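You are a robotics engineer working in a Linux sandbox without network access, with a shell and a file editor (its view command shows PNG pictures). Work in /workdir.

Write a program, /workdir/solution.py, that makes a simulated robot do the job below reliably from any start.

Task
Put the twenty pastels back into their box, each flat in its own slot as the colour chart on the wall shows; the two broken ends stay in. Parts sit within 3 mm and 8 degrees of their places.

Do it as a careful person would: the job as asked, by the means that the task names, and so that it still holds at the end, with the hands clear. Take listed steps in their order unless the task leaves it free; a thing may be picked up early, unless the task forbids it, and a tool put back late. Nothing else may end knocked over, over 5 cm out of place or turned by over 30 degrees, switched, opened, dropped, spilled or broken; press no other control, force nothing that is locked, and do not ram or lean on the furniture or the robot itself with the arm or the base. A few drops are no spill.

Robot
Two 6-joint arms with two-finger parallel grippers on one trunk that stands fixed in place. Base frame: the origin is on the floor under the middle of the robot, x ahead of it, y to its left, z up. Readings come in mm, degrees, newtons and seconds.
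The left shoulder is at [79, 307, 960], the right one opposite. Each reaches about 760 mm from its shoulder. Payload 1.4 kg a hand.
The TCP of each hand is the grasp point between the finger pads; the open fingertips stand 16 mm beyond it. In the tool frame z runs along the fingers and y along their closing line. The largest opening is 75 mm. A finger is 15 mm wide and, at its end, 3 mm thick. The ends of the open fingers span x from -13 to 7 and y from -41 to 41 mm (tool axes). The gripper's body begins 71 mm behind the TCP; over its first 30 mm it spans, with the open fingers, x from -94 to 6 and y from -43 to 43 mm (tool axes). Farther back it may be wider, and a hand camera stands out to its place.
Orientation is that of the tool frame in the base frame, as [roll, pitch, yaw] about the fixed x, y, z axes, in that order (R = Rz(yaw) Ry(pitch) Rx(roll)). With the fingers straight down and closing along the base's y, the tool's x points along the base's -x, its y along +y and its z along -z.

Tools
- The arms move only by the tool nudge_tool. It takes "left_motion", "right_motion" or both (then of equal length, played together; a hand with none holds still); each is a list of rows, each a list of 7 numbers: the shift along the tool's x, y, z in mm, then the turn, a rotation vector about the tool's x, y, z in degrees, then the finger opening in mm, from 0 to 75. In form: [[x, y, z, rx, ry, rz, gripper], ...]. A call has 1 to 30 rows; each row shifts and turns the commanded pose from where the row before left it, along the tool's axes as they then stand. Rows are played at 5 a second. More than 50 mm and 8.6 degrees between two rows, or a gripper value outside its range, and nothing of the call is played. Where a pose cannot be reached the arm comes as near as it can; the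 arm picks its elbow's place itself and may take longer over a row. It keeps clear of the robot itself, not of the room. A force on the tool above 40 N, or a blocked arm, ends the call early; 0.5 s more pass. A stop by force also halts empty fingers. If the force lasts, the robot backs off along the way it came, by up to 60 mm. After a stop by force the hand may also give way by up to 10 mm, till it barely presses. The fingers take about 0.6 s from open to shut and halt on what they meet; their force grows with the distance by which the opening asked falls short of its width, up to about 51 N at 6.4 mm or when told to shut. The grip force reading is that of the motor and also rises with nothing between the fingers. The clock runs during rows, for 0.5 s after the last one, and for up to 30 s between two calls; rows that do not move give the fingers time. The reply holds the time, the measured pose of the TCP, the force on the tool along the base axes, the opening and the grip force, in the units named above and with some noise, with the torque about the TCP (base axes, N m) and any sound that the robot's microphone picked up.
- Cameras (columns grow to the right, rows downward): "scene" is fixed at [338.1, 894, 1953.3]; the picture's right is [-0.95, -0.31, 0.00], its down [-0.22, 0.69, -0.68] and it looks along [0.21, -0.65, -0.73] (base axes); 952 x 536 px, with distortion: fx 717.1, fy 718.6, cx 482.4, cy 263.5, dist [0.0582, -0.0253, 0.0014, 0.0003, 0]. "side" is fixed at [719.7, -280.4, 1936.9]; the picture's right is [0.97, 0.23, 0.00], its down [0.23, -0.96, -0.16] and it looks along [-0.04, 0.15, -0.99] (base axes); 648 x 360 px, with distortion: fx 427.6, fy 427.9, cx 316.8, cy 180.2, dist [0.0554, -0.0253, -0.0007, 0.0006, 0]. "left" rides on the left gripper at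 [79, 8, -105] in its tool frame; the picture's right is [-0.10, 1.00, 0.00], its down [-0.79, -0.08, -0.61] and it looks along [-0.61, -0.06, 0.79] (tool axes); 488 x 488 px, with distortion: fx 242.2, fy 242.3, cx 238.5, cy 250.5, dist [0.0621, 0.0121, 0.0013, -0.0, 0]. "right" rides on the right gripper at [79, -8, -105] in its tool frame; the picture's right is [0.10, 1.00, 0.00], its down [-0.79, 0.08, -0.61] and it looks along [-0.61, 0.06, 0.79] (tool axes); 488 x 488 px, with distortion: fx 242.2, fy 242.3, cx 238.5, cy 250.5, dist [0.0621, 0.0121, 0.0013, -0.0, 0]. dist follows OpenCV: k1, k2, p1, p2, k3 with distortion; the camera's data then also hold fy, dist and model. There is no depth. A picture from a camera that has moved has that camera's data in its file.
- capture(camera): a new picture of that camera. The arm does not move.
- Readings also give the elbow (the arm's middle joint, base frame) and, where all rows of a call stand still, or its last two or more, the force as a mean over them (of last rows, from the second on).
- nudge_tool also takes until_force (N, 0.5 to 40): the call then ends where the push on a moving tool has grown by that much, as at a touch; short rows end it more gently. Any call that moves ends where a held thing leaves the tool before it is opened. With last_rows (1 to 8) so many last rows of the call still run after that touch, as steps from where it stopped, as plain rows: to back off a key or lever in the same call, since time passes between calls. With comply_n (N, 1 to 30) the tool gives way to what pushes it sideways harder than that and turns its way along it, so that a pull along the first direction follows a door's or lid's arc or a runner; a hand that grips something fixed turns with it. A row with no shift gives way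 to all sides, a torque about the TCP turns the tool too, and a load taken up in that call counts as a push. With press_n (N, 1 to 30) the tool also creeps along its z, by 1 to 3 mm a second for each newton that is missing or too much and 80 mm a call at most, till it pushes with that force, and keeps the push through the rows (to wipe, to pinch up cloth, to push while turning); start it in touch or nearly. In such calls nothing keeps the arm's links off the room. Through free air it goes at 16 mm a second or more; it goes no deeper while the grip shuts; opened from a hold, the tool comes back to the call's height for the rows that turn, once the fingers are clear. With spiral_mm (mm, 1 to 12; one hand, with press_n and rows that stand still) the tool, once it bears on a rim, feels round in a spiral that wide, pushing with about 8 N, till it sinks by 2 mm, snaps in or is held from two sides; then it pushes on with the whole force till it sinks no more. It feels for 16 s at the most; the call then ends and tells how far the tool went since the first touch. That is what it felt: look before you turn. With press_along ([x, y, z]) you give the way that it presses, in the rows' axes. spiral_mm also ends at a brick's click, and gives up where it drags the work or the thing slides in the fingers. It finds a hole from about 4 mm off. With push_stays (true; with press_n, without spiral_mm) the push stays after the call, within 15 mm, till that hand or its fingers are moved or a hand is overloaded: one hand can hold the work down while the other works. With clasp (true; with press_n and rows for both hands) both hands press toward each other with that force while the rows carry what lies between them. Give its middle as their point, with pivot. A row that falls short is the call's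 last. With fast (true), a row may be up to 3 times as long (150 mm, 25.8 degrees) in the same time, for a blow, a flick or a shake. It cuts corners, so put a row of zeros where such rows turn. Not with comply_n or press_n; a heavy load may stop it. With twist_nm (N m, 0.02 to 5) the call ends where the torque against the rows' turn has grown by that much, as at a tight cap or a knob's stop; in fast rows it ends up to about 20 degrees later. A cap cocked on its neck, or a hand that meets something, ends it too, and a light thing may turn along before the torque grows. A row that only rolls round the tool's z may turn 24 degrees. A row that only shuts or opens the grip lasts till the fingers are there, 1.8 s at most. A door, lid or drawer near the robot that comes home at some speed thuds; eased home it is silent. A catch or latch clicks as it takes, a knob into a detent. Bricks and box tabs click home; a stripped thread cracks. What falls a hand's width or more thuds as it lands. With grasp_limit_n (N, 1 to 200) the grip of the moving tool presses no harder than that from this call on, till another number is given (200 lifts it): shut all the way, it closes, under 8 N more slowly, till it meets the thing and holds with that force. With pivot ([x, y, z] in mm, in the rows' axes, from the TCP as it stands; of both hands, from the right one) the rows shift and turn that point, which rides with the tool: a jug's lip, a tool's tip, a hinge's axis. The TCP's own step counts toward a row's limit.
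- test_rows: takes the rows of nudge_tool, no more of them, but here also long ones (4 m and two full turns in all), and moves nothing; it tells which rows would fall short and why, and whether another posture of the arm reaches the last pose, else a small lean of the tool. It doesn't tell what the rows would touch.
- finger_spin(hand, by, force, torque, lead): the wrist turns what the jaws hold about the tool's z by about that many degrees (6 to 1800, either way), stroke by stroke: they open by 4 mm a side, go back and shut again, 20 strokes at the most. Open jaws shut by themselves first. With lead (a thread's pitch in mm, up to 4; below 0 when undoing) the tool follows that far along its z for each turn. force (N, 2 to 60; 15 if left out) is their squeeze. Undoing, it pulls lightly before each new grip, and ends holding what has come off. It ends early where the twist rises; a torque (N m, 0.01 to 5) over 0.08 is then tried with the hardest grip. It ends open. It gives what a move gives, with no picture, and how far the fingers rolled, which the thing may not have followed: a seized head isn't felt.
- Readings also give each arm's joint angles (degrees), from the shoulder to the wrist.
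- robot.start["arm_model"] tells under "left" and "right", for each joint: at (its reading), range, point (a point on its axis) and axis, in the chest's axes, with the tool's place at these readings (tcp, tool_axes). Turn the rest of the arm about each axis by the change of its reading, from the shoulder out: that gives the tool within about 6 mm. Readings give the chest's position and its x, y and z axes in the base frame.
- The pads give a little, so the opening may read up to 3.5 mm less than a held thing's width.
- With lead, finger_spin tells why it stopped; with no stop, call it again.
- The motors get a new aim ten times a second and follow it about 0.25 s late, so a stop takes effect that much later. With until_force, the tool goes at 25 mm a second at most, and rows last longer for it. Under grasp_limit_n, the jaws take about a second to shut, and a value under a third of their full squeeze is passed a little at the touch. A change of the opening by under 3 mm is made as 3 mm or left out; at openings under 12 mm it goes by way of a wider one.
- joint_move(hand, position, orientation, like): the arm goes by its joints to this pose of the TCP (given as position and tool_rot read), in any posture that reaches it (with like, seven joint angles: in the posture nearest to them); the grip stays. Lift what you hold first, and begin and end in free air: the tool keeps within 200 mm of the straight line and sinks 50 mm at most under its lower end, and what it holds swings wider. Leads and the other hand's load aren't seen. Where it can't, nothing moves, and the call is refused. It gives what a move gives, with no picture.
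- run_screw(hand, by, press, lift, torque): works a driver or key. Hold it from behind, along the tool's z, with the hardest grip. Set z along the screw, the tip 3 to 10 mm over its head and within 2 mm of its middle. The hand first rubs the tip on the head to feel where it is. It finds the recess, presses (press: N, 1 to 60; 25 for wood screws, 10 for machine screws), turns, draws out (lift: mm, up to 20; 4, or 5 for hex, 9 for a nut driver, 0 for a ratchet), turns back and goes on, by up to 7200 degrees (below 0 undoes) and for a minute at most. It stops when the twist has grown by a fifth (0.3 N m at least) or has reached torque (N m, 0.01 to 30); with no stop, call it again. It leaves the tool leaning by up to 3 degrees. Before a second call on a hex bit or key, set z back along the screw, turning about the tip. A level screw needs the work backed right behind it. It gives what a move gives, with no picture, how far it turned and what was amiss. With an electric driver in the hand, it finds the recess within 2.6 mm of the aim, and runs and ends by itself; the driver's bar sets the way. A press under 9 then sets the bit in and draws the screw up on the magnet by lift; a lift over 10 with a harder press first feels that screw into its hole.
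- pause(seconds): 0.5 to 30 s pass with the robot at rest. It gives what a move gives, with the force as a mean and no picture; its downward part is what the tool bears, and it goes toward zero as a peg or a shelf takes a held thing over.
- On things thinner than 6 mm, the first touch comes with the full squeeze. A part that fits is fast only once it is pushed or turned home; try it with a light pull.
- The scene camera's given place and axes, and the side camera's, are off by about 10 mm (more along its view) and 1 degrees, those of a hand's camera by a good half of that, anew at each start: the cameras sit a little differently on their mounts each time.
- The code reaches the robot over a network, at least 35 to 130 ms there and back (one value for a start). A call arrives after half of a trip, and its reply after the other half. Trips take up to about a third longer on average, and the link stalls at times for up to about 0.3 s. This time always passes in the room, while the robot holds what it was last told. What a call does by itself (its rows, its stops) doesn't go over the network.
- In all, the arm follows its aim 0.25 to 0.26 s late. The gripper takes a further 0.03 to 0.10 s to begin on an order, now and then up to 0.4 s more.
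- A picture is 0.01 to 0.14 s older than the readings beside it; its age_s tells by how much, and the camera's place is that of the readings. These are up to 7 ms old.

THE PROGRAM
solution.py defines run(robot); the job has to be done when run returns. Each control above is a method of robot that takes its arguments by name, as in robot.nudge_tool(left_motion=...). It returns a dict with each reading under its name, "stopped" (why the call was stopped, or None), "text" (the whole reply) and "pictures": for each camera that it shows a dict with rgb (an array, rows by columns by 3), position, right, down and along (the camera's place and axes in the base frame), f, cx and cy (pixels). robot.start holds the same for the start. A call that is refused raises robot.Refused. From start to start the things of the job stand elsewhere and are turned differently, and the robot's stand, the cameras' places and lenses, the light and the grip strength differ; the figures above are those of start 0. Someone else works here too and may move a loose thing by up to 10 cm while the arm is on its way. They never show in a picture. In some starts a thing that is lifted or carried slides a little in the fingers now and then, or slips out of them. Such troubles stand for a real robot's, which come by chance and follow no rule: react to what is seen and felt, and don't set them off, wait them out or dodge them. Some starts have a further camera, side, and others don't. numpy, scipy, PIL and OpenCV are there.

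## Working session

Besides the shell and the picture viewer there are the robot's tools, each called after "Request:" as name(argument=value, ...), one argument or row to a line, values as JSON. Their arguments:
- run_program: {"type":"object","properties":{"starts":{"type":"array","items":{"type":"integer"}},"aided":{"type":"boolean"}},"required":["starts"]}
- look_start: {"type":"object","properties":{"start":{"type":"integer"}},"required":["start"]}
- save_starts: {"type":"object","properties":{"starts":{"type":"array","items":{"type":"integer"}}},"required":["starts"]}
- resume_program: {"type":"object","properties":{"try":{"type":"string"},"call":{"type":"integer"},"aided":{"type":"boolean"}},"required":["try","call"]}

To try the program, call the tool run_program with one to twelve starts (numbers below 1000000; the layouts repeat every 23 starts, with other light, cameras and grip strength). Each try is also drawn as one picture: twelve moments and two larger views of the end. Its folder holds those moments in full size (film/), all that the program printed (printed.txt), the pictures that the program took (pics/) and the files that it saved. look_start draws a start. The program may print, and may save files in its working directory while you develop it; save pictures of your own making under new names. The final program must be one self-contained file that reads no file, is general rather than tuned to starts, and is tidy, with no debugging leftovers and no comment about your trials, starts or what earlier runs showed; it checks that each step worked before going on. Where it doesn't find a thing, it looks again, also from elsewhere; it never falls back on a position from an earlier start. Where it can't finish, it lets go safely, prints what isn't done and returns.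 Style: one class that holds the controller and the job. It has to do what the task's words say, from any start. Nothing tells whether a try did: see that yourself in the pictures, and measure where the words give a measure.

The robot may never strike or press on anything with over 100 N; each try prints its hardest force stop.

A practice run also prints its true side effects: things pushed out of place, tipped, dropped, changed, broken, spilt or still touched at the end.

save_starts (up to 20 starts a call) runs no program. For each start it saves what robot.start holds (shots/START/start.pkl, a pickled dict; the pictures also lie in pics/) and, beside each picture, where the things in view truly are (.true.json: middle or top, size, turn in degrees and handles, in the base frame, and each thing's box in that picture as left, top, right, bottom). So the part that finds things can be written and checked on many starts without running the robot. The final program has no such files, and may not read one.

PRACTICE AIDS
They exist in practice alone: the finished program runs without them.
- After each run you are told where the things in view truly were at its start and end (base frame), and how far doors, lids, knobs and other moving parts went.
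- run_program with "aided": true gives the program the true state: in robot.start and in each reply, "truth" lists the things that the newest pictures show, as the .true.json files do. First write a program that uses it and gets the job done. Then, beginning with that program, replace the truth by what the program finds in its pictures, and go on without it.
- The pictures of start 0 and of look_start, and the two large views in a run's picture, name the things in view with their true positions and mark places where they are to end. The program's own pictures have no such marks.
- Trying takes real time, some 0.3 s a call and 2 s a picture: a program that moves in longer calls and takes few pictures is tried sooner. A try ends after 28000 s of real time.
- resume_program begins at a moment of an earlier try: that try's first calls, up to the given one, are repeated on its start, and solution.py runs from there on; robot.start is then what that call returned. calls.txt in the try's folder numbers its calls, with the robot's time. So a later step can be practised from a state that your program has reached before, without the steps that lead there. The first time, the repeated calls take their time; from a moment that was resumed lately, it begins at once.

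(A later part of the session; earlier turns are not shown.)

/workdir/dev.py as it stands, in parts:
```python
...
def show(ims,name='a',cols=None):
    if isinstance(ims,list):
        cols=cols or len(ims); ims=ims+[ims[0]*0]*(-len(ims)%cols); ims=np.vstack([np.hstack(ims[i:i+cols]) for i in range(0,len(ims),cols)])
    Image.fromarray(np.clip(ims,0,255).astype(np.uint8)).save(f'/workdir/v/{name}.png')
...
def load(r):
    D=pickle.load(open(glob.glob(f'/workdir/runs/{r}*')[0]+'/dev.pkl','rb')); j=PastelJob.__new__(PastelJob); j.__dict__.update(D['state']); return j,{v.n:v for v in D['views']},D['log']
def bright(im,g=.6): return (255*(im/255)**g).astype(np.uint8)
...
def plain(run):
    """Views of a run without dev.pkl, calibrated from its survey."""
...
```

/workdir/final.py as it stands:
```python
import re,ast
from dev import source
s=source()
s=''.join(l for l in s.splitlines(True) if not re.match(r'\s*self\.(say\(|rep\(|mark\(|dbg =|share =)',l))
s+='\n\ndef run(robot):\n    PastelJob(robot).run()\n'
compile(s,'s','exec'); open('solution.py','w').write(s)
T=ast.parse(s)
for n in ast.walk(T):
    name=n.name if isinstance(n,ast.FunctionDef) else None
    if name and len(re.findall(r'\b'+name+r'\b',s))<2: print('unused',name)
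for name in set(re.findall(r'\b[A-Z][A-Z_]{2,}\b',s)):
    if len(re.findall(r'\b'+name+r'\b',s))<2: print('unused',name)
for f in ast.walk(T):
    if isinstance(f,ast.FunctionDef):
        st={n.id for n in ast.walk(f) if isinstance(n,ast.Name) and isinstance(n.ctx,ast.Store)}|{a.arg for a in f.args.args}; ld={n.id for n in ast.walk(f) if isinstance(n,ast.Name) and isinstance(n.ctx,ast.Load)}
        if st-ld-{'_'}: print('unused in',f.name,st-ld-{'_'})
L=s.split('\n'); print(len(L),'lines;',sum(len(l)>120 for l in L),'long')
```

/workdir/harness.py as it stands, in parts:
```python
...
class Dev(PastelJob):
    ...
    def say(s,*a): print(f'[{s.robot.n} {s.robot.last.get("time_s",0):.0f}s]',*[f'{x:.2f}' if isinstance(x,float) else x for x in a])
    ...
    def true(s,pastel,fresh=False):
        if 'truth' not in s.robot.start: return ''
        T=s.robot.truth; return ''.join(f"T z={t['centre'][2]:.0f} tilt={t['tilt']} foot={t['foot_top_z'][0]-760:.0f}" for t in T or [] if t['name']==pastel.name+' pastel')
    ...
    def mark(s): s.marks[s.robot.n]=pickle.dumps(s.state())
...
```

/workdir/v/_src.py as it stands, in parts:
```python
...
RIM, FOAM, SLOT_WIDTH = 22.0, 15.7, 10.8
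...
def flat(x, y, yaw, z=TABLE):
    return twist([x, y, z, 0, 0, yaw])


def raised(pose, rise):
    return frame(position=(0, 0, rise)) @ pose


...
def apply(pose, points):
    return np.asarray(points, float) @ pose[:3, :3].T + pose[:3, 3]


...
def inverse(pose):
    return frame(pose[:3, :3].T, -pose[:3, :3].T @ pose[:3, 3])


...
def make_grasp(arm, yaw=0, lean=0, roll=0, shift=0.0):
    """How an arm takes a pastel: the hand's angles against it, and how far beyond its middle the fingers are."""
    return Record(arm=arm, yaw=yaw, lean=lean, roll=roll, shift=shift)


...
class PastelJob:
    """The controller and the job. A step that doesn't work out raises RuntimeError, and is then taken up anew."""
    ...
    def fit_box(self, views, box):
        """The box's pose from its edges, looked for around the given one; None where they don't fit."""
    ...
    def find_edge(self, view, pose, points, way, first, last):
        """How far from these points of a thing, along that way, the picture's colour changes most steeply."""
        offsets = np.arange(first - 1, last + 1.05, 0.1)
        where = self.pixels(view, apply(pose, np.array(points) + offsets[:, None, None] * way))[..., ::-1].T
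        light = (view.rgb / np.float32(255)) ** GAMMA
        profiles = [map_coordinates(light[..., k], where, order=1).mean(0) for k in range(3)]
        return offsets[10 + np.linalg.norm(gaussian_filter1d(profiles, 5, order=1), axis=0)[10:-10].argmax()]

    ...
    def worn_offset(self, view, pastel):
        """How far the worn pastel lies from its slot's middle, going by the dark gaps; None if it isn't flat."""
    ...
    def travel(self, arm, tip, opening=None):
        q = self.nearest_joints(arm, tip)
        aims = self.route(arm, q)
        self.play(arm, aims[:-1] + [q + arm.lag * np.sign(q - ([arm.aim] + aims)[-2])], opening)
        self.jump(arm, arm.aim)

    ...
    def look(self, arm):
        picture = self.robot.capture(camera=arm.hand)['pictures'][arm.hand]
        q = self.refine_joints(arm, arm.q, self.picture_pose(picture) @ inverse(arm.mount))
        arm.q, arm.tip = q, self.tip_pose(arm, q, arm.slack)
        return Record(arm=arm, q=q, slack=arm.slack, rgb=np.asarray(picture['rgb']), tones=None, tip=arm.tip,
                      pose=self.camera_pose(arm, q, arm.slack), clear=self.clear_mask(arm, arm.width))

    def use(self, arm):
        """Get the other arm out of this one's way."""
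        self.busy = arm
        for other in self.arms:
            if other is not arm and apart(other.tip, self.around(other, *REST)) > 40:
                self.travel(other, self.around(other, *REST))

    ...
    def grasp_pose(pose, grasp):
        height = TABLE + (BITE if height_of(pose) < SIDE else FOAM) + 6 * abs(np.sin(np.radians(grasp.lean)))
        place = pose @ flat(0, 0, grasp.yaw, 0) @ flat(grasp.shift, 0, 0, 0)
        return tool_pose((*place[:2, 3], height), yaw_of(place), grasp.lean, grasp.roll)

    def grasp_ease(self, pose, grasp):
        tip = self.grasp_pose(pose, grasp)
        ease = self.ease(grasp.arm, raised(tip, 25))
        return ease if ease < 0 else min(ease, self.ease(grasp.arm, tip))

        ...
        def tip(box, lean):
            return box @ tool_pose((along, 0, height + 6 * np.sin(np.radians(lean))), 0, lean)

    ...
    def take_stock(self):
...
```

View /workdir/v/a.png

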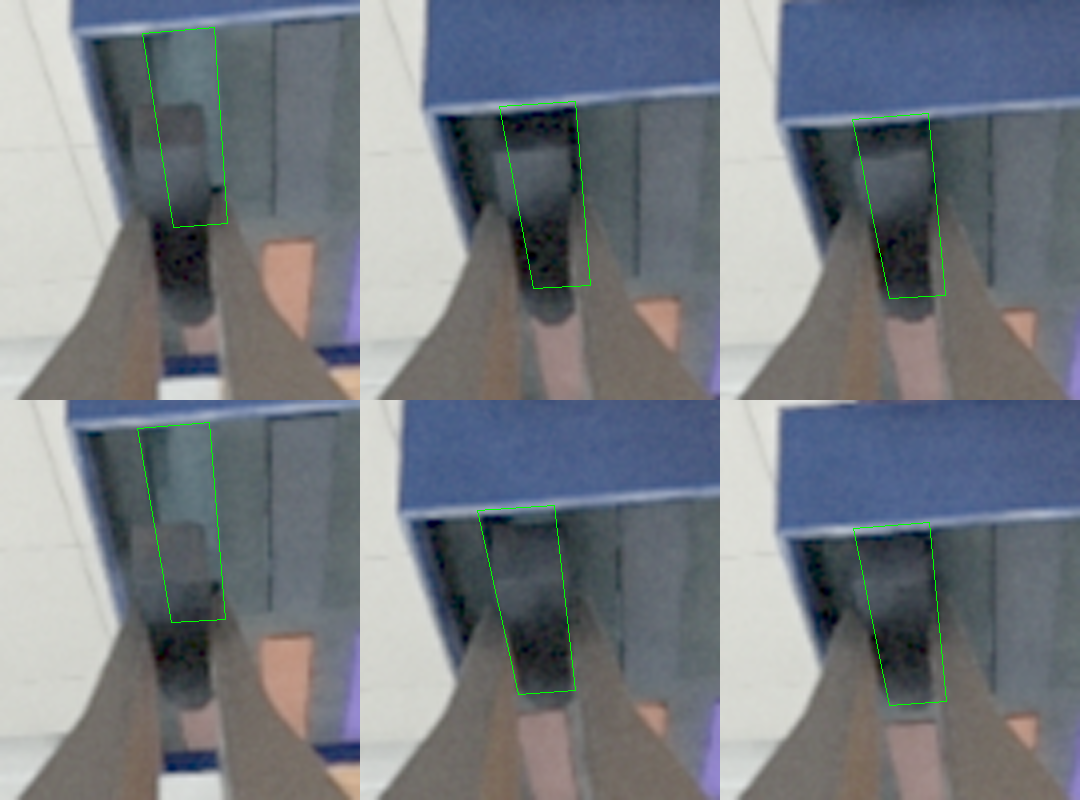

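```bash
cd /workdir && ls -d runs/*/dev.pkl | cut -d/ -f2 | tr '\n' ' '; cat > t147.py <<'EOF'
from dev import *
for r in sorted(glob.glob('runs/*/dev.pkl')):
    r=r.split('/')[1]
    if int(r[:3])<36: continue
    try: j,V,L=load(r)
    except Exception as e: print(r,e); continue
    p=PastelJob.__new__(PastelJob); P=j.pastels[9]; P.worn=True; P.size=46; out=[]; like=[]
    j.say=lambda *a:like.append(a[1:])
    for n,v in V.items():
        if v.box is None or v.width>3 or not v.truth: continue
        t=apply(inverse(v.box),v.tip[:3,3])
        if abs(t[0]-P.slot[0])>35 or not 30<t[2]<55 or abs(t[1])>35: continue
        T=[x for x in v.truth if x['name']=='black pastel']
        if not T or T[0]['centre'][2]<769 or T[0]['centre'][2]>785: continue
        for q,h in zip(j.pastels,v.homes): q.home=h
        v.tones=None; j.box=j.fit_box([v],v.box)
        if j.box is None: continue
        edges=np.array([j.find_edge(v,j.box,[(*P.slot+(0,part*P.size*.7),FOAM) for part in parts],(1,0,0),2.5,11) for parts in np.linspace(-.3,.3,27).reshape(3,9)])
        j.worn_offset(v,P); out.append(f"[{T[0]['centre'][2]:.0f} {like[-1][0]:.2f} {like[-1][1]:.1f} | {edges[0]:.1f} {edges[1]:.1f} {edges[2]:.1f}]")
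    print(r,*out[:3],*out[3:][-2:])
EOF
python3 t147.py
```

```text
008_start109 008_start110 008_start111 009_start109 009_start110 011_start109 012_start109 013_start109 014_start109 015_start112 015_start113 015_start114 015_start115 015_start116 015_start117 016_start114 017_start114 018_start114 019_start114 020_start119 020_start120 020_start122 020_start123 021_start122 022_start122 023_start122 024_start122 025_start122 026_start124 026_start125 026_start126 026_start127 026_start128 027_start122 028_start122 029_start124 030_start124 031_start124 032_start124 033_start124 034_start124 035_start124 036_start124 037_start129 037_start130 037_start131 037_start132 037_start133 040_start129 042_start129 043_start129 043_start130 043_start134 043_start135 043_start136 044_start134 045_start134 046_start137 046_start138 046_start139 046_start140 046_start141 047_start138 048_start138 050_start142 050_start143 050_start144 050_start145 050_start146 036_start124
037_start129 [771 0.87 0.8 | 4.4 5.2 3.4] [771 0.87 0.8 | 4.3 5.4 4.5] [771 0.89 1.2 | 4.2 4.9 4.3] [771 0.88 1.0 | 8.7 5.1 4.4]
037_start130 [771 0.92 4.0 | 3.7 2.9 5.0] [771 0.91 4.0 | 3.7 5.1 5.1] [771 0.92 3.8 | 3.6 4.7 5.6] [771 0.92 4.0 | 3.7 4.9 4.9] [771 0.93 4.5 | 3.8 5.5 2.5]
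037_start131 [771 0.95 4.0 | 3.7 4.7 4.3] [771 0.94 4.2 | 3.7 4.9 4.5] [771 0.93 4.2 | 3.6 7.9 2.5] [771 0.93 4.2 | 3.7 3.6 5.0] [771 0.93 4.2 | 3.8 5.0 5.2]
037_start132 [771 0.88 0.2 | 4.9 4.7 4.9] [771 0.87 0.2 | 4.5 5.5 5.0] [771 0.88 0.2 | 4.8 5.0 4.7] [771 0.87 0.2 | 5.2 5.2 5.0] [771 0.88 0.5 | 4.9 5.1 5.0]
037_start133 [771 0.92 2.2 | 4.8 4.6 4.7] [771 0.91 2.2 | 4.7 4.4 4.6] [771 0.87 1.5 | 4.6 4.2 4.3] [771 0.87 2.0 | 4.3 4.1 4.4] [771 0.86 3.2 | 4.1 4.2 4.7]
040_start129 Ran out of input
042_start129
043_start129 [771 0.89 0.0 | 4.0 5.2 4.9] [771 0.88 0.0 | 3.8 4.7 4.1] [771 0.89 0.5 | 5.0 2.5 3.1] [771 0.89 0.5 | 4.1 4.8 3.4] [771 0.88 0.8 | 3.7 5.3 3.9]
043_start130 [771 0.92 3.5 | 3.5 4.7 4.4] [771 0.92 3.5 | 3.6 4.5 4.3] [771 0.91 3.2 | 3.9 4.8 4.4] [771 0.93 2.5 | 3.6 4.8 4.6] [771 0.93 3.0 | 3.6 5.0 5.1]
043_start134 [771 0.92 2.0 | 4.1 3.7 4.2] [771 0.91 2.2 | 2.9 7.8 3.5] [771 0.89 2.2 | 3.9 10.2 5.2] [771 0.92 2.2 | 4.1 3.3 4.7] [771 0.93 2.0 | 3.6 8.3 3.9]
043_start135 [777 0.70 3.0 | 7.8 7.9 7.9] [777 0.69 3.0 | 8.1 7.9 7.8] [777 0.70 2.8 | 7.9 7.7 7.8] [771 0.87 2.5 | 4.9 4.0 4.7] [771 0.87 2.2 | 4.7 4.7 4.7]
043_start136 [771 0.89 2.2 | 3.1 4.7 5.1] [771 0.89 2.5 | 5.3 4.8 5.2] [771 0.91 2.2 | 4.7 4.8 4.7]
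044_start134
045_start134
046_start137 [771 0.91 -2.2 | 5.0 5.2 4.4] [771 0.92 -2.2 | 4.7 5.1 4.1] [771 0.92 -2.2 | 4.3 4.8 4.1] [771 0.90 -2.2 | 4.6 4.9 3.9] [771 0.94 -2.0 | 4.7 4.6 4.0]
046_start138 [771 0.90 3.8 | 3.9 2.5 2.9] [771 0.91 4.0 | 3.5 3.0 2.8] [771 0.89 4.0 | 2.7 2.5 5.4] [771 0.89 4.0 | 3.8 4.7 3.4] [771 0.89 3.8 | 3.8 3.6 4.8]
046_start139 [771 0.93 2.2 | 4.0 4.7 4.5] [771 0.93 2.2 | 3.9 5.0 4.9] [771 0.93 2.5 | 3.9 4.9 4.7] [771 0.93 2.5 | 3.8 5.0 2.5] [771 0.93 2.8 | 3.8 7.0 4.2]
046_start140 [777 0.73 -3.8 | 7.4 7.7 7.7] [777 0.74 -3.5 | 8.1 7.9 7.7] [771 0.93 1.8 | 4.3 4.8 5.1] [771 0.93 1.5 | 6.8 7.5 4.6] [771 0.94 1.8 | 10.5 4.5 4.1]
046_start141 [771 0.90 0.5 | 7.5 5.6 5.3] [771 0.92 0.5 | 5.2 5.4 4.2] [771 0.90 0.8 | 4.7 2.5 5.0]
047_start138 [771 0.90 4.0 | 3.6 2.5 2.5]
048_start138 [771 0.89 4.0 | 3.5 2.5 2.5]
050_start142 [771 0.89 -0.2 | 4.6 5.4 3.4] [771 0.87 -0.2 | 3.3 5.2 4.3] [771 0.89 -0.2 | 4.7 4.7 4.2] [771 0.93 -0.8 | 4.4 4.7 4.4] [771 0.91 0.5 | 4.3 4.6 4.1]
050_start143 [771 0.85 0.5 | 4.2 2.5 5.2] [771 0.87 0.5 | 4.3 2.5 4.1] [771 0.86 0.2 | 4.4 5.3 5.0] [771 0.92 1.2 | 3.9 4.6 4.2] [771 0.92 1.5 | 4.2 4.5 4.3]
050_start144 [771 0.93 -1.0 | 4.6 4.6 3.9] [771 0.93 -1.0 | 4.4 4.5 3.9] [771 0.93 -1.0 | 4.3 4.5 3.9] [771 0.93 -1.0 | 4.8 4.6 4.0]
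050_start145 [771 0.89 0.2 | 4.8 4.6 4.2] [771 0.89 0.5 | 4.4 4.7 4.0] [771 0.88 0.5 | 3.5 4.5 4.3] [771 0.89 -0.5 | 3.9 4.7 4.4] [771 0.87 1.0 | 3.4 4.9 3.9]
050_start146 [771 0.92 -1.2 | 4.6 4.6 3.7] [771 0.92 -1.2 | 2.5 4.8 3.7] [771 0.91 -1.2 | 3.8 4.2 3.8] [771 0.92 -1.8 | 4.5 4.7 4.0] [771 0.91 -0.5 | 4.5 4.6 4.2]
```

```bash
cd /workdir && cat > t148.py <<'EOF'
from dev import *
import sys
j,V,N,get=plain(sys.argv[1]); a,b=int(sys.argv[2]),int(sys.argv[3]); k=int(sys.argv[4]) if len(sys.argv)>4 else 1
ims=[]
for n in N[a:b if b else None:k]:
    v=get(n); im=bright(v.rgb[140:290,150:330]).copy(); cv2.putText(im,f'{n}{v.arm.hand[0]}',(3,12),0,.4,(255,255,0),1); ims.append(im)
show(ims,cols=9)
EOF
python3 t148.py 051_start151 -72 -9
```

```text
(no output)
```

View /workdir/v/a.png

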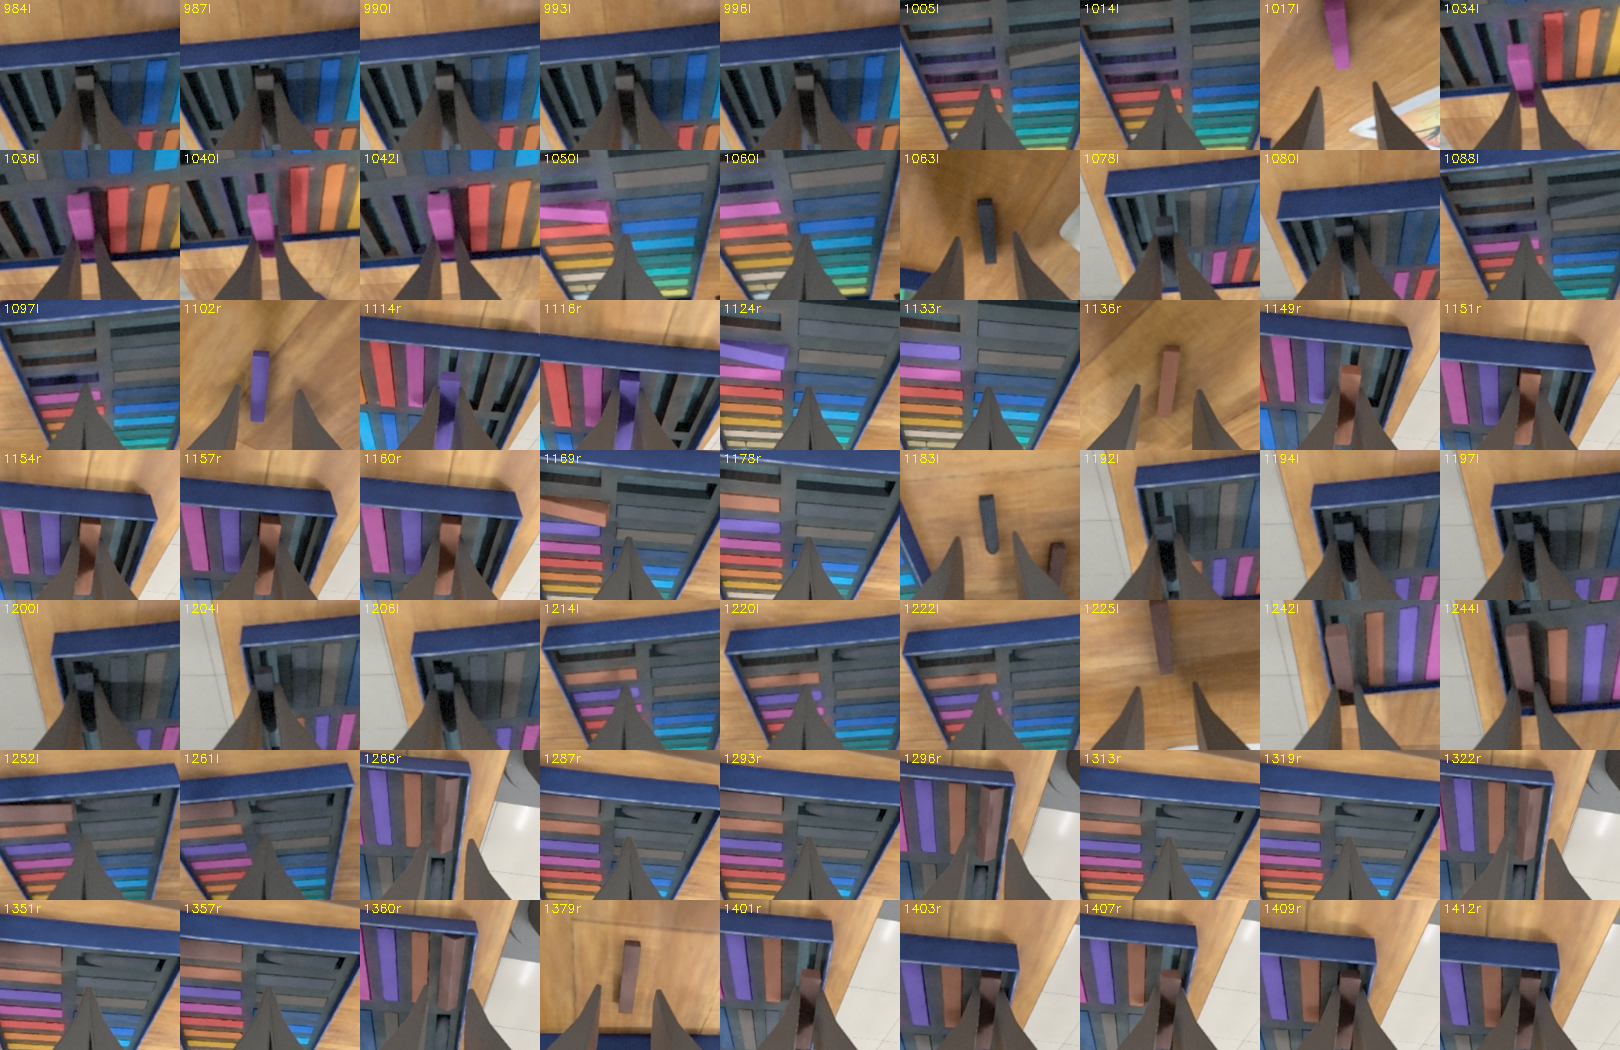

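Request:
save_starts(
  starts=[1000,1001,1002,1003,1004,1005,1006,1007,1008,1009,1010,1011,1012,1013,1014,1015,1016,1017,1018,1019],
)

```text
shots/1000: start.pkl, pics/000_scene.true.json, pics/000_right.true.json, pics/000_left.true.json, pics/000_side.true.json
shots/1001: start.pkl, pics/000_scene.true.json, pics/000_right.true.json, pics/000_left.true.json, pics/000_side.true.json
shots/1002: start.pkl, pics/000_scene.true.json, pics/000_right.true.json, pics/000_left.true.json, pics/000_side.true.json
shots/1003: start.pkl, pics/000_scene.true.json, pics/000_right.true.json, pics/000_left.true.json, pics/000_side.true.json
shots/1004: start.pkl, pics/000_scene.true.json, pics/000_right.true.json, pics/000_left.true.json, pics/000_side.true.json
shots/1005: start.pkl, pics/000_scene.true.json, pics/000_right.true.json, pics/000_left.true.json, pics/000_side.true.json
shots/1006: start.pkl, pics/000_scene.true.json, pics/000_right.true.json, pics/000_left.true.json, pics/000_side.true.json
shots/1007: start.pkl, pics/000_scene.true.json, pics/000_right.true.json, pics/000_left.true.json, pics/000_side.true.json
shots/1008: start.pkl, pics/000_scene.true.json, pics/000_right.true.json, pics/000_left.true.json, pics/000_side.true.json
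shots/1009: start.pkl, pics/000_scene.true.json, pics/000_right.true.json, pics/000_left.true.json, pics/000_side.true.json
shots/1010: start.pkl, pics/000_scene.true.json, pics/000_right.true.json, pics/000_left.true.json, pics/000_side.true.json
shots/1011: start.pkl, pics/000_scene.true.json, pics/000_right.true.json, pics/000_left.true.json, pics/000_side.true.json
shots/1012: start.pkl, pics/000_scene.true.json, pics/000_right.true.json, pics/000_left.true.json, pics/000_side.true.json
shots/1013: start.pkl, pics/000_scene.true.json, pics/000_right.true.json, pics/000_left.true.json, pics/000_side.true.json
shots/1014: start.pkl, pics/000_scene.true.json, pics/000_right.true.json, pics/000_left.true.json, pics/000_side.true.json
shots/1015: start.pkl, pics/000_scene.true.json, pics/000_right.true.json, pics/000_left.true.json, pics/000_side.true.json
shots/1016: start.pkl, pics/000_scene.true.json, pics/000_right.true.json, pics/000_left.true.json, pics/000_side.true.json
shots/1017: start.pkl, pics/000_scene.true.json, pics/000_right.true.json, pics/000_left.true.json, pics/000_side.true.json
shots/1018: start.pkl, pics/000_scene.true.json, pics/000_right.true.json, pics/000_left.true.json, pics/000_side.true.json
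shots/1019: start.pkl, pics/000_scene.true.json, pics/000_right.true.json, pics/000_left.true.json, pics/000_side.true.json
```

Request:
save_starts(
  starts=[1020,1021,1022,1023,1024,1025,1026,1027,1028,1029,1030,1031,1032,1033,1034,1035,1036,1037,1038,1039],
)

```text
shots/1020: start.pkl, pics/000_scene.true.json, pics/000_right.true.json, pics/000_left.true.json, pics/000_side.true.json
shots/1021: start.pkl, pics/000_scene.true.json, pics/000_right.true.json, pics/000_left.true.json, pics/000_side.true.json
shots/1022: start.pkl, pics/000_scene.true.json, pics/000_right.true.json, pics/000_left.true.json, pics/000_side.true.json
shots/1023: start.pkl, pics/000_scene.true.json, pics/000_right.true.json, pics/000_left.true.json, pics/000_side.true.json
shots/1024: start.pkl, pics/000_scene.true.json, pics/000_right.true.json, pics/000_left.true.json, pics/000_side.true.json
shots/1025: start.pkl, pics/000_scene.true.json, pics/000_right.true.json, pics/000_left.true.json, pics/000_side.true.json
shots/1026: start.pkl, pics/000_scene.true.json, pics/000_right.true.json, pics/000_left.true.json, pics/000_side.true.json
shots/1027: start.pkl, pics/000_scene.true.json, pics/000_right.true.json, pics/000_left.true.json, pics/000_side.true.json
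shots/1028: start.pkl, pics/000_scene.true.json, pics/000_right.true.json, pics/000_left.true.json, pics/000_side.true.json
shots/1029: start.pkl, pics/000_scene.true.json, pics/000_right.true.json, pics/000_left.true.json, pics/000_side.true.json
shots/1030: start.pkl, pics/000_scene.true.json, pics/000_right.true.json, pics/000_left.true.json, pics/000_side.true.json
shots/1031: start.pkl, pics/000_scene.true.json, pics/000_right.true.json, pics/000_left.true.json, pics/000_side.true.json
shots/1032: start.pkl, pics/000_scene.true.json, pics/000_right.true.json, pics/000_left.true.json, pics/000_side.true.json
shots/1033: start.pkl, pics/000_scene.true.json, pics/000_right.true.json, pics/000_left.true.json, pics/000_side.true.json
shots/1034: start.pkl, pics/000_scene.true.json, pics/000_right.true.json, pics/000_left.true.json, pics/000_side.true.json
shots/1035: start.pkl, pics/000_scene.true.json, pics/000_right.true.json, pics/000_left.true.json, pics/000_side.true.json
shots/1036: start.pkl, pics/000_scene.true.json, pics/000_right.true.json, pics/000_left.true.json, pics/000_side.true.json
shots/1037: start.pkl, pics/000_scene.true.json, pics/000_right.true.json, pics/000_left.true.json, pics/000_side.true.json
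shots/1038: start.pkl, pics/000_scene.true.json, pics/000_right.true.json, pics/000_left.true.json, pics/000_side.true.json
shots/1039: start.pkl, pics/000_scene.true.json, pics/000_right.true.json, pics/000_left.true.json, pics/000_side.true.json
```

Request:
save_starts(
  starts=[1040,1041,1042,1043,1044,1045,1046,1047,1048,1049,1050,1051,1052,1053,1054,1055,1056,1057,1058,1059],
)

```text
shots/1040: start.pkl, pics/000_scene.true.json, pics/000_right.true.json, pics/000_left.true.json, pics/000_side.true.json
shots/1041: start.pkl, pics/000_scene.true.json, pics/000_right.true.json, pics/000_left.true.json, pics/000_side.true.json
shots/1042: start.pkl, pics/000_scene.true.json, pics/000_right.true.json, pics/000_left.true.json, pics/000_side.true.json
shots/1043: start.pkl, pics/000_scene.true.json, pics/000_right.true.json, pics/000_left.true.json, pics/000_side.true.json
shots/1044: start.pkl, pics/000_scene.true.json, pics/000_right.true.json, pics/000_left.true.json, pics/000_side.true.json
shots/1045: start.pkl, pics/000_scene.true.json, pics/000_right.true.json, pics/000_left.true.json, pics/000_side.true.json
shots/1046: start.pkl, pics/000_scene.true.json, pics/000_right.true.json, pics/000_left.true.json, pics/000_side.true.json
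shots/1047: start.pkl, pics/000_scene.true.json, pics/000_right.true.json, pics/000_left.true.json, pics/000_side.true.json
shots/1048: start.pkl, pics/000_scene.true.json, pics/000_right.true.json, pics/000_left.true.json, pics/000_side.true.json
shots/1049: start.pkl, pics/000_scene.true.json, pics/000_right.true.json, pics/000_left.true.json, pics/000_side.true.json
shots/1050: start.pkl, pics/000_scene.true.json, pics/000_right.true.json, pics/000_left.true.json, pics/000_side.true.json
shots/1051: start.pkl, pics/000_scene.true.json, pics/000_right.true.json, pics/000_left.true.json, pics/000_side.true.json
shots/1052: start.pkl, pics/000_scene.true.json, pics/000_right.true.json, pics/000_left.true.json, pics/000_side.true.json
shots/1053: start.pkl, pics/000_scene.true.json, pics/000_right.true.json, pics/000_left.true.json, pics/000_side.true.json
shots/1054: start.pkl, pics/000_scene.true.json, pics/000_right.true.json, pics/000_left.true.json, pics/000_side.true.json
shots/1055: start.pkl, pics/000_scene.true.json, pics/000_right.true.json, pics/000_left.true.json, pics/000_side.true.json
shots/1056: start.pkl, pics/000_scene.true.json, pics/000_right.true.json, pics/000_left.true.json, pics/000_side.true.json
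shots/1057: start.pkl, pics/000_scene.true.json, pics/000_right.true.json, pics/000_left.true.json, pics/000_side.true.json
shots/1058: start.pkl, pics/000_scene.true.json, pics/000_right.true.json, pics/000_left.true.json, pics/000_side.true.json
shots/1059: start.pkl, pics/000_scene.true.json, pics/000_right.true.json, pics/000_left.true.json, pics/000_side.true.json
```

```bash
cd /workdir && cat > t149.py <<'EOF'
import cv2,numpy as np,glob,json
rows=[]
for d in glob.glob('shots/*'):
    s=int(d.split('/')[1]); out=[]; key=0
    im=cv2.imread(d+'/pics/000_scene.png')[...,::-1].astype(np.float32); L=np.log(im+6); T=np.dstack([L[...,0]-L[...,1],L[...,1]-L[...,2],L.mean(2)])
    t=T.reshape(-1,3); w=(abs(t[:,0]-.39)<.2)&(abs(t[:,1]-.56)<.3); W=np.median(t[w],0); 
    J=json.load(open(d+'/pics/000_scene.true.json')); J=J['things'] if isinstance(J,dict) else J
    for x in J:
        if x['name'] in('dark orange pastel','yellow pastel'):
            b=[v for k,v in x.items() if 'box' in k][0]; c=T[int((b[1]+b[3])/2-.5),int((b[0]+b[2])/2)]-W; out.append(f"{x['name'][:4]} {c[0]:5.2f} {c[1]:5.2f} {c[2]:5.2f}")
    H=[]
    for h in('left','right'):
        im=cv2.imread(d+f'/pics/000_{h}.png')[...,::-1].astype(np.float32); L=np.log(im+6); t=np.dstack([L[...,0]-L[...,1],L[...,1]-L[...,2],L.mean(2)]).reshape(-1,3); w=(abs(t[:,0]-.39)<.2)&(abs(t[:,1]-.56)<.3); H.append(np.median(t[w,2]))
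    rows.append((W[2]+sum(H),s,f'{W[2]:.2f} {H[0]:.2f} {H[1]:.2f}',out))
rows.sort(reverse=True)
for r in rows[:22]+rows[-4:]: print(r[1],r[1]%23,r[2],*r[3])
print(len(rows),[i for i,r in enumerate(rows) if r[1] in(147,149,150,151)])
EOF
python3 t149.py
```

```text
Traceback (most recent call last):
  File "/workdir/t149.py", line 10, in <module>
    b=[v for k,v in x.items() if 'box' in k][0]; c=T[int((b[1]+b[3])/2-.5),int((b[0]+b[2])/2)]-W; out.append(f"{x['name'][:4]} {c[0]:5.2f} {c[1]:5.2f} {c[2]:5.2f}")
      ~~~~~~~~~~~~~~~~~~~~~~~~~~~~~~~~~~~~~~^^^
IndexError: list index out of range
```

```bash
cd /workdir && head -c 700 shots/1000/pics/000_scene.true.json
```

```text
{"time_s": 0.0, "things": [{"name": "black pastel", "centre": [383.0, 156.0, 765.0], "size": [46.0, 10.0, 10.0], "yaw": 90.0, "tilt": 0, "foot_top_z": [760.0, 770.0], "box": [602, 380, 609, 408]}, {"name": "dark grey pastel", "centre": [511.0, -253.0, 765.0], "size": [53.0, 10.0, 10.0], "yaw": -27.0, "tilt": 0, "foot_top_z": [760.0, 770.0], "box": [532, 198, 556, 214]}, {"name": "umber pastel", "centre": [492.0, -110.0, 765.0], "size": [53.0, 10.0, 10.0], "yaw": 131.0, "tilt": 0, "foot_top_z": [760.0, 770.0], "box": [538, 250, 559, 272]}, {"name": "navy blue pastel", "centre": [344.0, -70.0, 765.0], "size": [54.0, 10.0, 10.0], "yaw": -129.0, "tilt": 0, "foot_top_z": [760.0, 770.0], "box": [6
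```

```bash
cd /workdir && sed -i "s/if x\['name'\] in('dark orange pastel','yellow pastel'):/if x['name'] in('dark orange pastel','yellow pastel') and 'box' in x:/" t149.py && python3 t149.py 2>&1 | grep -v -i warn
```

```text
1010 21 4.73 4.96 5.03 yell -0.37  0.17  0.44 dark  0.24  0.12  0.12
5 5 4.71 4.96 4.93 yell -0.40  0.31  0.47 dark  0.21  0.06  0.17
0 0 4.74 4.98 4.85 yell -0.28 -0.39 -0.28 dark  0.18  0.06  0.22
6 6 4.73 4.89 4.86 yell -0.39  0.20  0.54 dark  0.24  0.10  0.13
1049 14 4.70 4.92 4.85 yell -0.40  0.32  0.36 dark  0.30  0.11 -0.12
149 11 4.66 4.93 4.85 yell -0.40  0.29  0.45 dark  0.29  0.17 -0.16
150 12 4.59 4.94 4.87 yell -0.37  0.22  0.34 dark  0.27  0.11  0.05
147 9 4.66 4.85 4.87 yell -0.38  0.08  0.45 dark  0.12 -0.12  0.26
1017 5 4.71 4.89 4.76 yell -0.39  0.26  0.51 dark  0.22  0.05  0.20
16 16 4.58 4.65 5.09 yell -0.40  0.34  0.34 dark  0.27  0.13  0.13
10 10 4.69 4.79 4.84 yell -0.33  0.34 -0.32 dark  0.29  0.14 -0.07
1035 0 4.47 4.81 5.03 yell -0.37  0.26  0.19 dark  0.26  0.03  0.24
1034 22 4.67 4.84 4.78 yell -0.40  0.13  0.47 dark  0.25  0.03  0.00
1024 12 4.61 4.79 4.86 yell -0.40  0.26  0.42 dark  0.28  0.09  0.06
1056 21 4.50 4.88 4.86 yell -0.39  0.19  0.40 dark  0.22  0.03  0.22
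1003 14 4.62 4.74 4.87 yell -0.38  0.37  0.22 dark  0.27  0.11  0.12
4 4 4.64 4.83 4.75 yell -0.35  0.52 -0.28 dark  0.24  0.03 -0.00
1014 2 4.61 4.79 4.82 yell -0.41  0.26  0.28 dark  0.30  0.13 -0.20
1011 22 4.67 4.77 4.79 yell -0.39  0.33  0.34 dark  0.27  0.15 -0.01
19 19 4.47 4.78 4.96 yell -0.40  0.23  0.67 dark  0.22  0.04  0.32
1027 15 4.66 4.85 4.66 yell -0.39  0.27  0.17 dark  0.40  0.30 -0.35
1040 5 4.48 4.76 4.85 yell -0.39  0.30  0.38 dark  0.24  0.10  0.18
1028 16 4.35 4.63 4.44 yell -0.40  0.30  0.40 dark  0.23  0.02  0.22
1018 6 4.43 4.52 4.47 dark  0.29  0.16  0.16
14 14 4.36 4.39 4.52 yell -0.41  0.36  0.43 dark  0.29  0.11 -0.14
3 3 4.23 4.52 4.34 yell -0.38  0.58  0.03 dark  0.22  0.03  0.33
87 [5, 6, 7, 55]
```

```bash
cd /workdir && cat >> t149.py <<'EOF'
print('----')
D=[(float(o.split()[1])+.6*float(o.split()[2]),r[1],o) for r in rows for o in r[3] if o.startswith('dark') and float(o.split()[3])>-.1]
for d in sorted(D)[:12]: print(d[1],d[1]%23,d[2])
print(len(D))
EOF
python3 t149.py 2>&1 | sed -n '/----/,$p'; cat x4.py mk.py
```

```text
----
21 21 dark  0.08 -0.20  0.15
147 9 dark  0.12 -0.12  0.26
1019 7 dark  0.17 -0.07  0.29
18 18 dark  0.18 -0.05  0.18
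1023 11 dark  0.21 -0.08  0.24
7 7 dark  0.20 -0.06  0.16
1055 20 dark  0.20 -0.06  0.09
1038 3 dark  0.19 -0.04  0.27
2 2 dark  0.21 -0.03 -0.01
1044 9 dark  0.21 -0.03  0.19
1030 18 dark  0.22 -0.01  0.19
0 0 dark  0.18  0.06  0.22
70

def experiment(j): j.run()
import sys,pickle,base64,zlib
from dev import source
s=source()+open('harness.py').read()+open(sys.argv[1]).read()
R=None
if len(sys.argv)>2:
    n=int(sys.argv[3]); R=(n,base64.b64encode(zlib.compress(pickle.load(open(sys.argv[2]+'/dev.pkl','rb'))['marks'][n])).decode())
s+=f'\nRESUME={R!r}\n'; compile(s,'s','exec'); open('solution.py','w').write(s)
```

```bash
cd /workdir && cat > x23.py <<'EOF'

def experiment(j):
    j.take_stock(); j.say('missing',[p.name for p in j.pastels if p.pose is None]); j.mark()
    T={t['name']:t for v in j.views for t in v.truth or []}
    for name in ('dark orange','yellow'):
        p=next(p for p in j.pastels if p.name==name); t=T[name+' pastel']
        pose=p.pose if p.pose is not None else flat(*t['centre'][:2],t['yaw'],765)
        G=[g for g in (make_grasp(a,yaw,lean,0,sh) for a in j.arms for yaw in (0,180) for lean,sh in((0,13),(15,-13),(28,0))) if j.grasp_ease(pose,g)>1][:4]
        for g in G:
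            j.use(g.arm); j.travel(g.arm,raised(j.grasp_pose(pose,g),30),30); j.look(g.arm).of=(p.index,pose)
EOF
python3 mk.py x23.py
```

```text
(no output)
```

Request:
run_program(
  starts=[21,1019,1023],
  aided=true,
)

```text
start 21: the program ran to its end; ended at 174 s after 102 calls; force stops 0; side effects: none; picture: runs/056_start21/film.png
truly, at the start (base frame, mm): black pastel middle [521.0, 146.0, 765.0], turned -112.0 degrees; dark grey pastel middle [417.0, -104.0, 765.0], turned 102.0 degrees; umber pastel middle [448.0, 123.0, 765.0], turned 154.0 degrees; navy blue pastel middle [507.0, -83.0, 765.0], turned 176.0 degrees; royal blue pastel middle [452.0, -233.0, 765.0], turned -132.0 degrees; sky blue pastel middle [516.0, -283.0, 765.0], turned -48.0 degrees; dark green pastel middle [351.0, 49.0, 765.0], turned 59.0 degrees; teal pastel middle [434.0, -330.0, 765.0], turned 180.0 degrees; light green pastel middle [508.0, -374.0, 765.0], turned 20.0 degrees; yellow pastel middle [533.0, -11.0, 765.0], turned 139.0 degrees; dark brown pastel middle [526.0, -181.0, 765.0], turned 45.0 degrees; sienna pastel middle [373.0, -442.0, 765.0], turned -18.0 degrees; violet pastel middle [432.0, -471.0, 765.0], turned 82.0 degrees; magenta pastel middle [381.0, -123.0, 765.0], turned -86.0 degrees; red pastel middle [490.0, -418.0, 765.0], turned -167.0 degrees; dark orange pastel middle [394.0, 9.0, 765.0], turned -89.0 degrees
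truly, at the end (base frame, mm): black pastel middle [521.0, 146.0, 765.0], turned -112.0 degrees; dark grey pastel middle [417.0, -104.0, 765.0], turned 102.0 degrees; umber pastel middle [448.0, 123.0, 765.0], turned 154.0 degrees; navy blue pastel middle [507.0, -83.0, 765.0], turned 176.0 degrees; royal blue pastel middle [452.0, -233.0, 765.0], turned -132.0 degrees; sky blue pastel middle [516.0, -283.0, 765.0], turned -48.0 degrees; dark green pastel middle [351.0, 49.0, 765.0], turned 59.0 degrees; teal pastel middle [434.0, -330.0, 765.0], turned 180.0 degrees; light green pastel middle [508.0, -374.0, 765.0], turned 20.0 degrees; yellow pastel middle [533.0, -11.0, 765.0], turned 139.0 degrees; dark brown pastel middle [526.0, -181.0, 765.0], turned 45.0 degrees; sienna pastel middle [373.0, -442.0, 765.0], turned -18.0 degrees; violet pastel middle [432.0, -471.0, 765.0], turned 82.0 degrees; magenta pastel middle [381.0, -123.0, 765.0], turned -86.0 degrees; red pastel middle [490.0, -418.0, 765.0], turned -167.0 degrees; dark orange pastel middle [394.0, 9.0, 765.0], turned -89.0 degrees
[76 96s] missing [] [676.92 -150.17] [437.27 -163.02]
[76 96s] missing []
........................................................................................................................................................................................................
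........................................................................................................................................................................................................
........................................................................................................................................................................................................
........................................................................................................................................................................................................
........................................................................................................................................................................................................
........................................................................................................................................................................................................
........................................................................................................................................................................................................
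........................................................................................................................................................................................................
........................................................................................................................................................................................................
........................................................................................................................................................................................................

start 1019: the program ran to its end; ended at 177 s after 106 calls; force stops 0; side effects: none; picture: runs/056_start1019/film.png
truly, at the start (base frame, mm): black pastel middle [379.0, 165.0, 765.0], turned 151.0 degrees; dark grey pastel middle [539.0, 118.0, 765.0], turned -72.0 degrees; umber pastel middle [528.0, -158.0, 765.0], turned -142.0 degrees; navy blue pastel middle [359.0, -435.0, 765.0], turned 147.0 degrees; royal blue pastel middle [408.0, -163.0, 765.0], turned -65.0 degrees; sky blue pastel middle [515.0, -101.0, 765.0], turned 170.0 degrees; dark green pastel middle [377.0, 35.0, 765.0], turned 140.0 degrees; teal pastel middle [445.0, -283.0, 765.0], turned 3.0 degrees; light green pastel middle [499.0, -355.0, 765.0], turned -15.0 degrees; yellow pastel middle [495.0, 77.0, 765.0], turned -96.0 degrees; dark brown pastel middle [388.0, -320.0, 765.0], turned -71.0 degrees; sienna pastel middle [518.0, -416.0, 765.0], turned 30.0 degrees; violet pastel middle [545.0, 20.0, 765.0], turned -131.0 degrees; magenta pastel middle [369.0, -79.0, 765.0], turned -15.0 degrees; red pastel middle [431.0, -403.0, 765.0], turned -101.0 degrees;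 dark orange pastel middle [443.0, 36.0, 765.0], turned 7.0 degrees
truly, at the end (base frame, mm): black pastel middle [379.0, 165.0, 765.0], turned 151.0 degrees; dark grey pastel middle [539.0, 118.0, 765.0], turned -72.0 degrees; umber pastel middle [528.0, -158.0, 765.0], turned -142.0 degrees; navy blue pastel middle [359.0, -435.0, 765.0], turned 147.0 degrees; royal blue pastel middle [408.0, -163.0, 765.0], turned -65.0 degrees; sky blue pastel middle [515.0, -101.0, 765.0], turned 170.0 degrees; dark green pastel middle [377.0, 35.0, 765.0], turned 140.0 degrees; teal pastel middle [445.0, -283.0, 765.0], turned 3.0 degrees; light green pastel middle [499.0, -355.0, 765.0], turned -15.0 degrees; yellow pastel middle [495.0, 77.0, 765.0], turned -96.0 degrees; dark brown pastel middle [388.0, -320.0, 765.0], turned -71.0 degrees; sienna pastel middle [518.0, -416.0, 765.0], turned 30.0 degrees; violet pastel middle [545.0, 20.0, 765.0], turned -131.0 degrees; magenta pastel middle [369.0, -79.0, 765.0], turned -15.0 degrees; red pastel middle [431.0, -403.0, 765.0], turned -101.0 degrees; dark orange pastel middle [443.0, 36.0, 765.0], turned 7.0 degrees
[76 97s] missing [] [678.53 -106.90] [434.72 -116.56]
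[76 97s] missing []
........................................................................................................................................................................................................
........................................................................................................................................................................................................
........................................................................................................................................................................................................
........................................................................................................................................................................................................
........................................................................................................................................................................................................
........................................................................................................................................................................................................
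........................................................................................................................................................................................................
........................................................................................................................................................................................................
........................................................................................................................................................................................................
........................................................................................................................................................................................................

start 1023: the program ran to its end; ended at 179 s after 107 calls; force stops 0; side effects: none; picture: runs/056_start1023/film.png
truly, at the start (base frame, mm): black pastel middle [383.0, 156.0, 765.0], turned 90.0 degrees; dark grey pastel middle [511.0, -253.0, 765.0], turned -27.0 degrees; umber pastel middle [492.0, -110.0, 765.0], turned 131.0 degrees; navy blue pastel middle [344.0, -70.0, 765.0], turned -129.0 degrees; royal blue pastel middle [519.0, -205.0, 765.0], turned 13.0 degrees; sky blue pastel middle [373.0, -273.0, 765.0], turned -69.0 degrees; dark green pastel middle [393.0, 286.0, 765.0], turned 109.0 degrees; teal pastel middle [436.0, 28.0, 765.0], turned 80.0 degrees; light green pastel middle [502.0, -33.0, 765.0], turned -54.0 degrees; yellow pastel middle [420.0, 188.0, 765.0], turned 101.0 degrees; dark brown pastel middle [426.0, -136.0, 765.0], turned 170.0 degrees; sienna pastel middle [348.0, -160.0, 765.0], turned -167.0 degrees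; violet pastel middle [544.0, -377.0, 765.0], turned 106.0 degrees; magenta pastel middle [554.0, 149.0, 765.0], turned 58.0 degrees; red pastel middle [495.0, -322.0, 765.0], turned 80.0 degrees; dark orange pastel middle [437.0, 110.0, 765.0], turned 171.0 degrees
truly, at the end (base frame, mm): black pastel middle [383.0, 156.0, 765.0], turned 90.0 degrees; dark grey pastel middle [511.0, -253.0, 765.0], turned -27.0 degrees; umber pastel middle [492.0, -110.0, 765.0], turned 131.0 degrees; navy blue pastel middle [344.0, -70.0, 765.0], turned -129.0 degrees; royal blue pastel middle [519.0, -205.0, 765.0], turned 13.0 degrees; sky blue pastel middle [373.0, -273.0, 765.0], turned -69.0 degrees; dark green pastel middle [393.0, 286.0, 765.0], turned 109.0 degrees; teal pastel middle [436.0, 28.0, 765.0], turned 80.0 degrees; light green pastel middle [502.0, -33.0, 765.0], turned -54.0 degrees; yellow pastel middle [420.0, 188.0, 765.0], turned 101.0 degrees; dark brown pastel middle [426.0, -136.0, 765.0], turned 170.0 degrees; sienna pastel middle [348.0, -160.0, 765.0], turned -167.0 degrees; violet pastel middle [544.0, -377.0, 765.0], turned 106.0 degrees; magenta pastel middle [554.0, 149.0, 765.0], turned 58.0 degrees; red pastel middle [495.0, -322.0, 765.0], turned 80.0 degrees; dark orange pastel middle [437.0, 110.0, 765.0], turned 171.0 degrees
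[76 97s] missing [] [681.36 -49.04] [437.78 -63.45]
[76 97s] missing []
........................................................................................................................................................................................................
........................................................................................................................................................................................................
........................................................................................................................................................................................................
........................................................................................................................................................................................................
........................................................................................................................................................................................................
........................................................................................................................................................................................................
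........................................................................................................................................................................................................
........................................................................................................................................................................................................
........................................................................................................................................................................................................
........................................................................................................................................................................................................
```

```bash
cd /workdir && python3 final.py | tail -1; grep -h missing runs/052*/printed.txt
```

```text
1665 lines; 0 long
grep: runs/052*/printed.txt: No such file or directory
```

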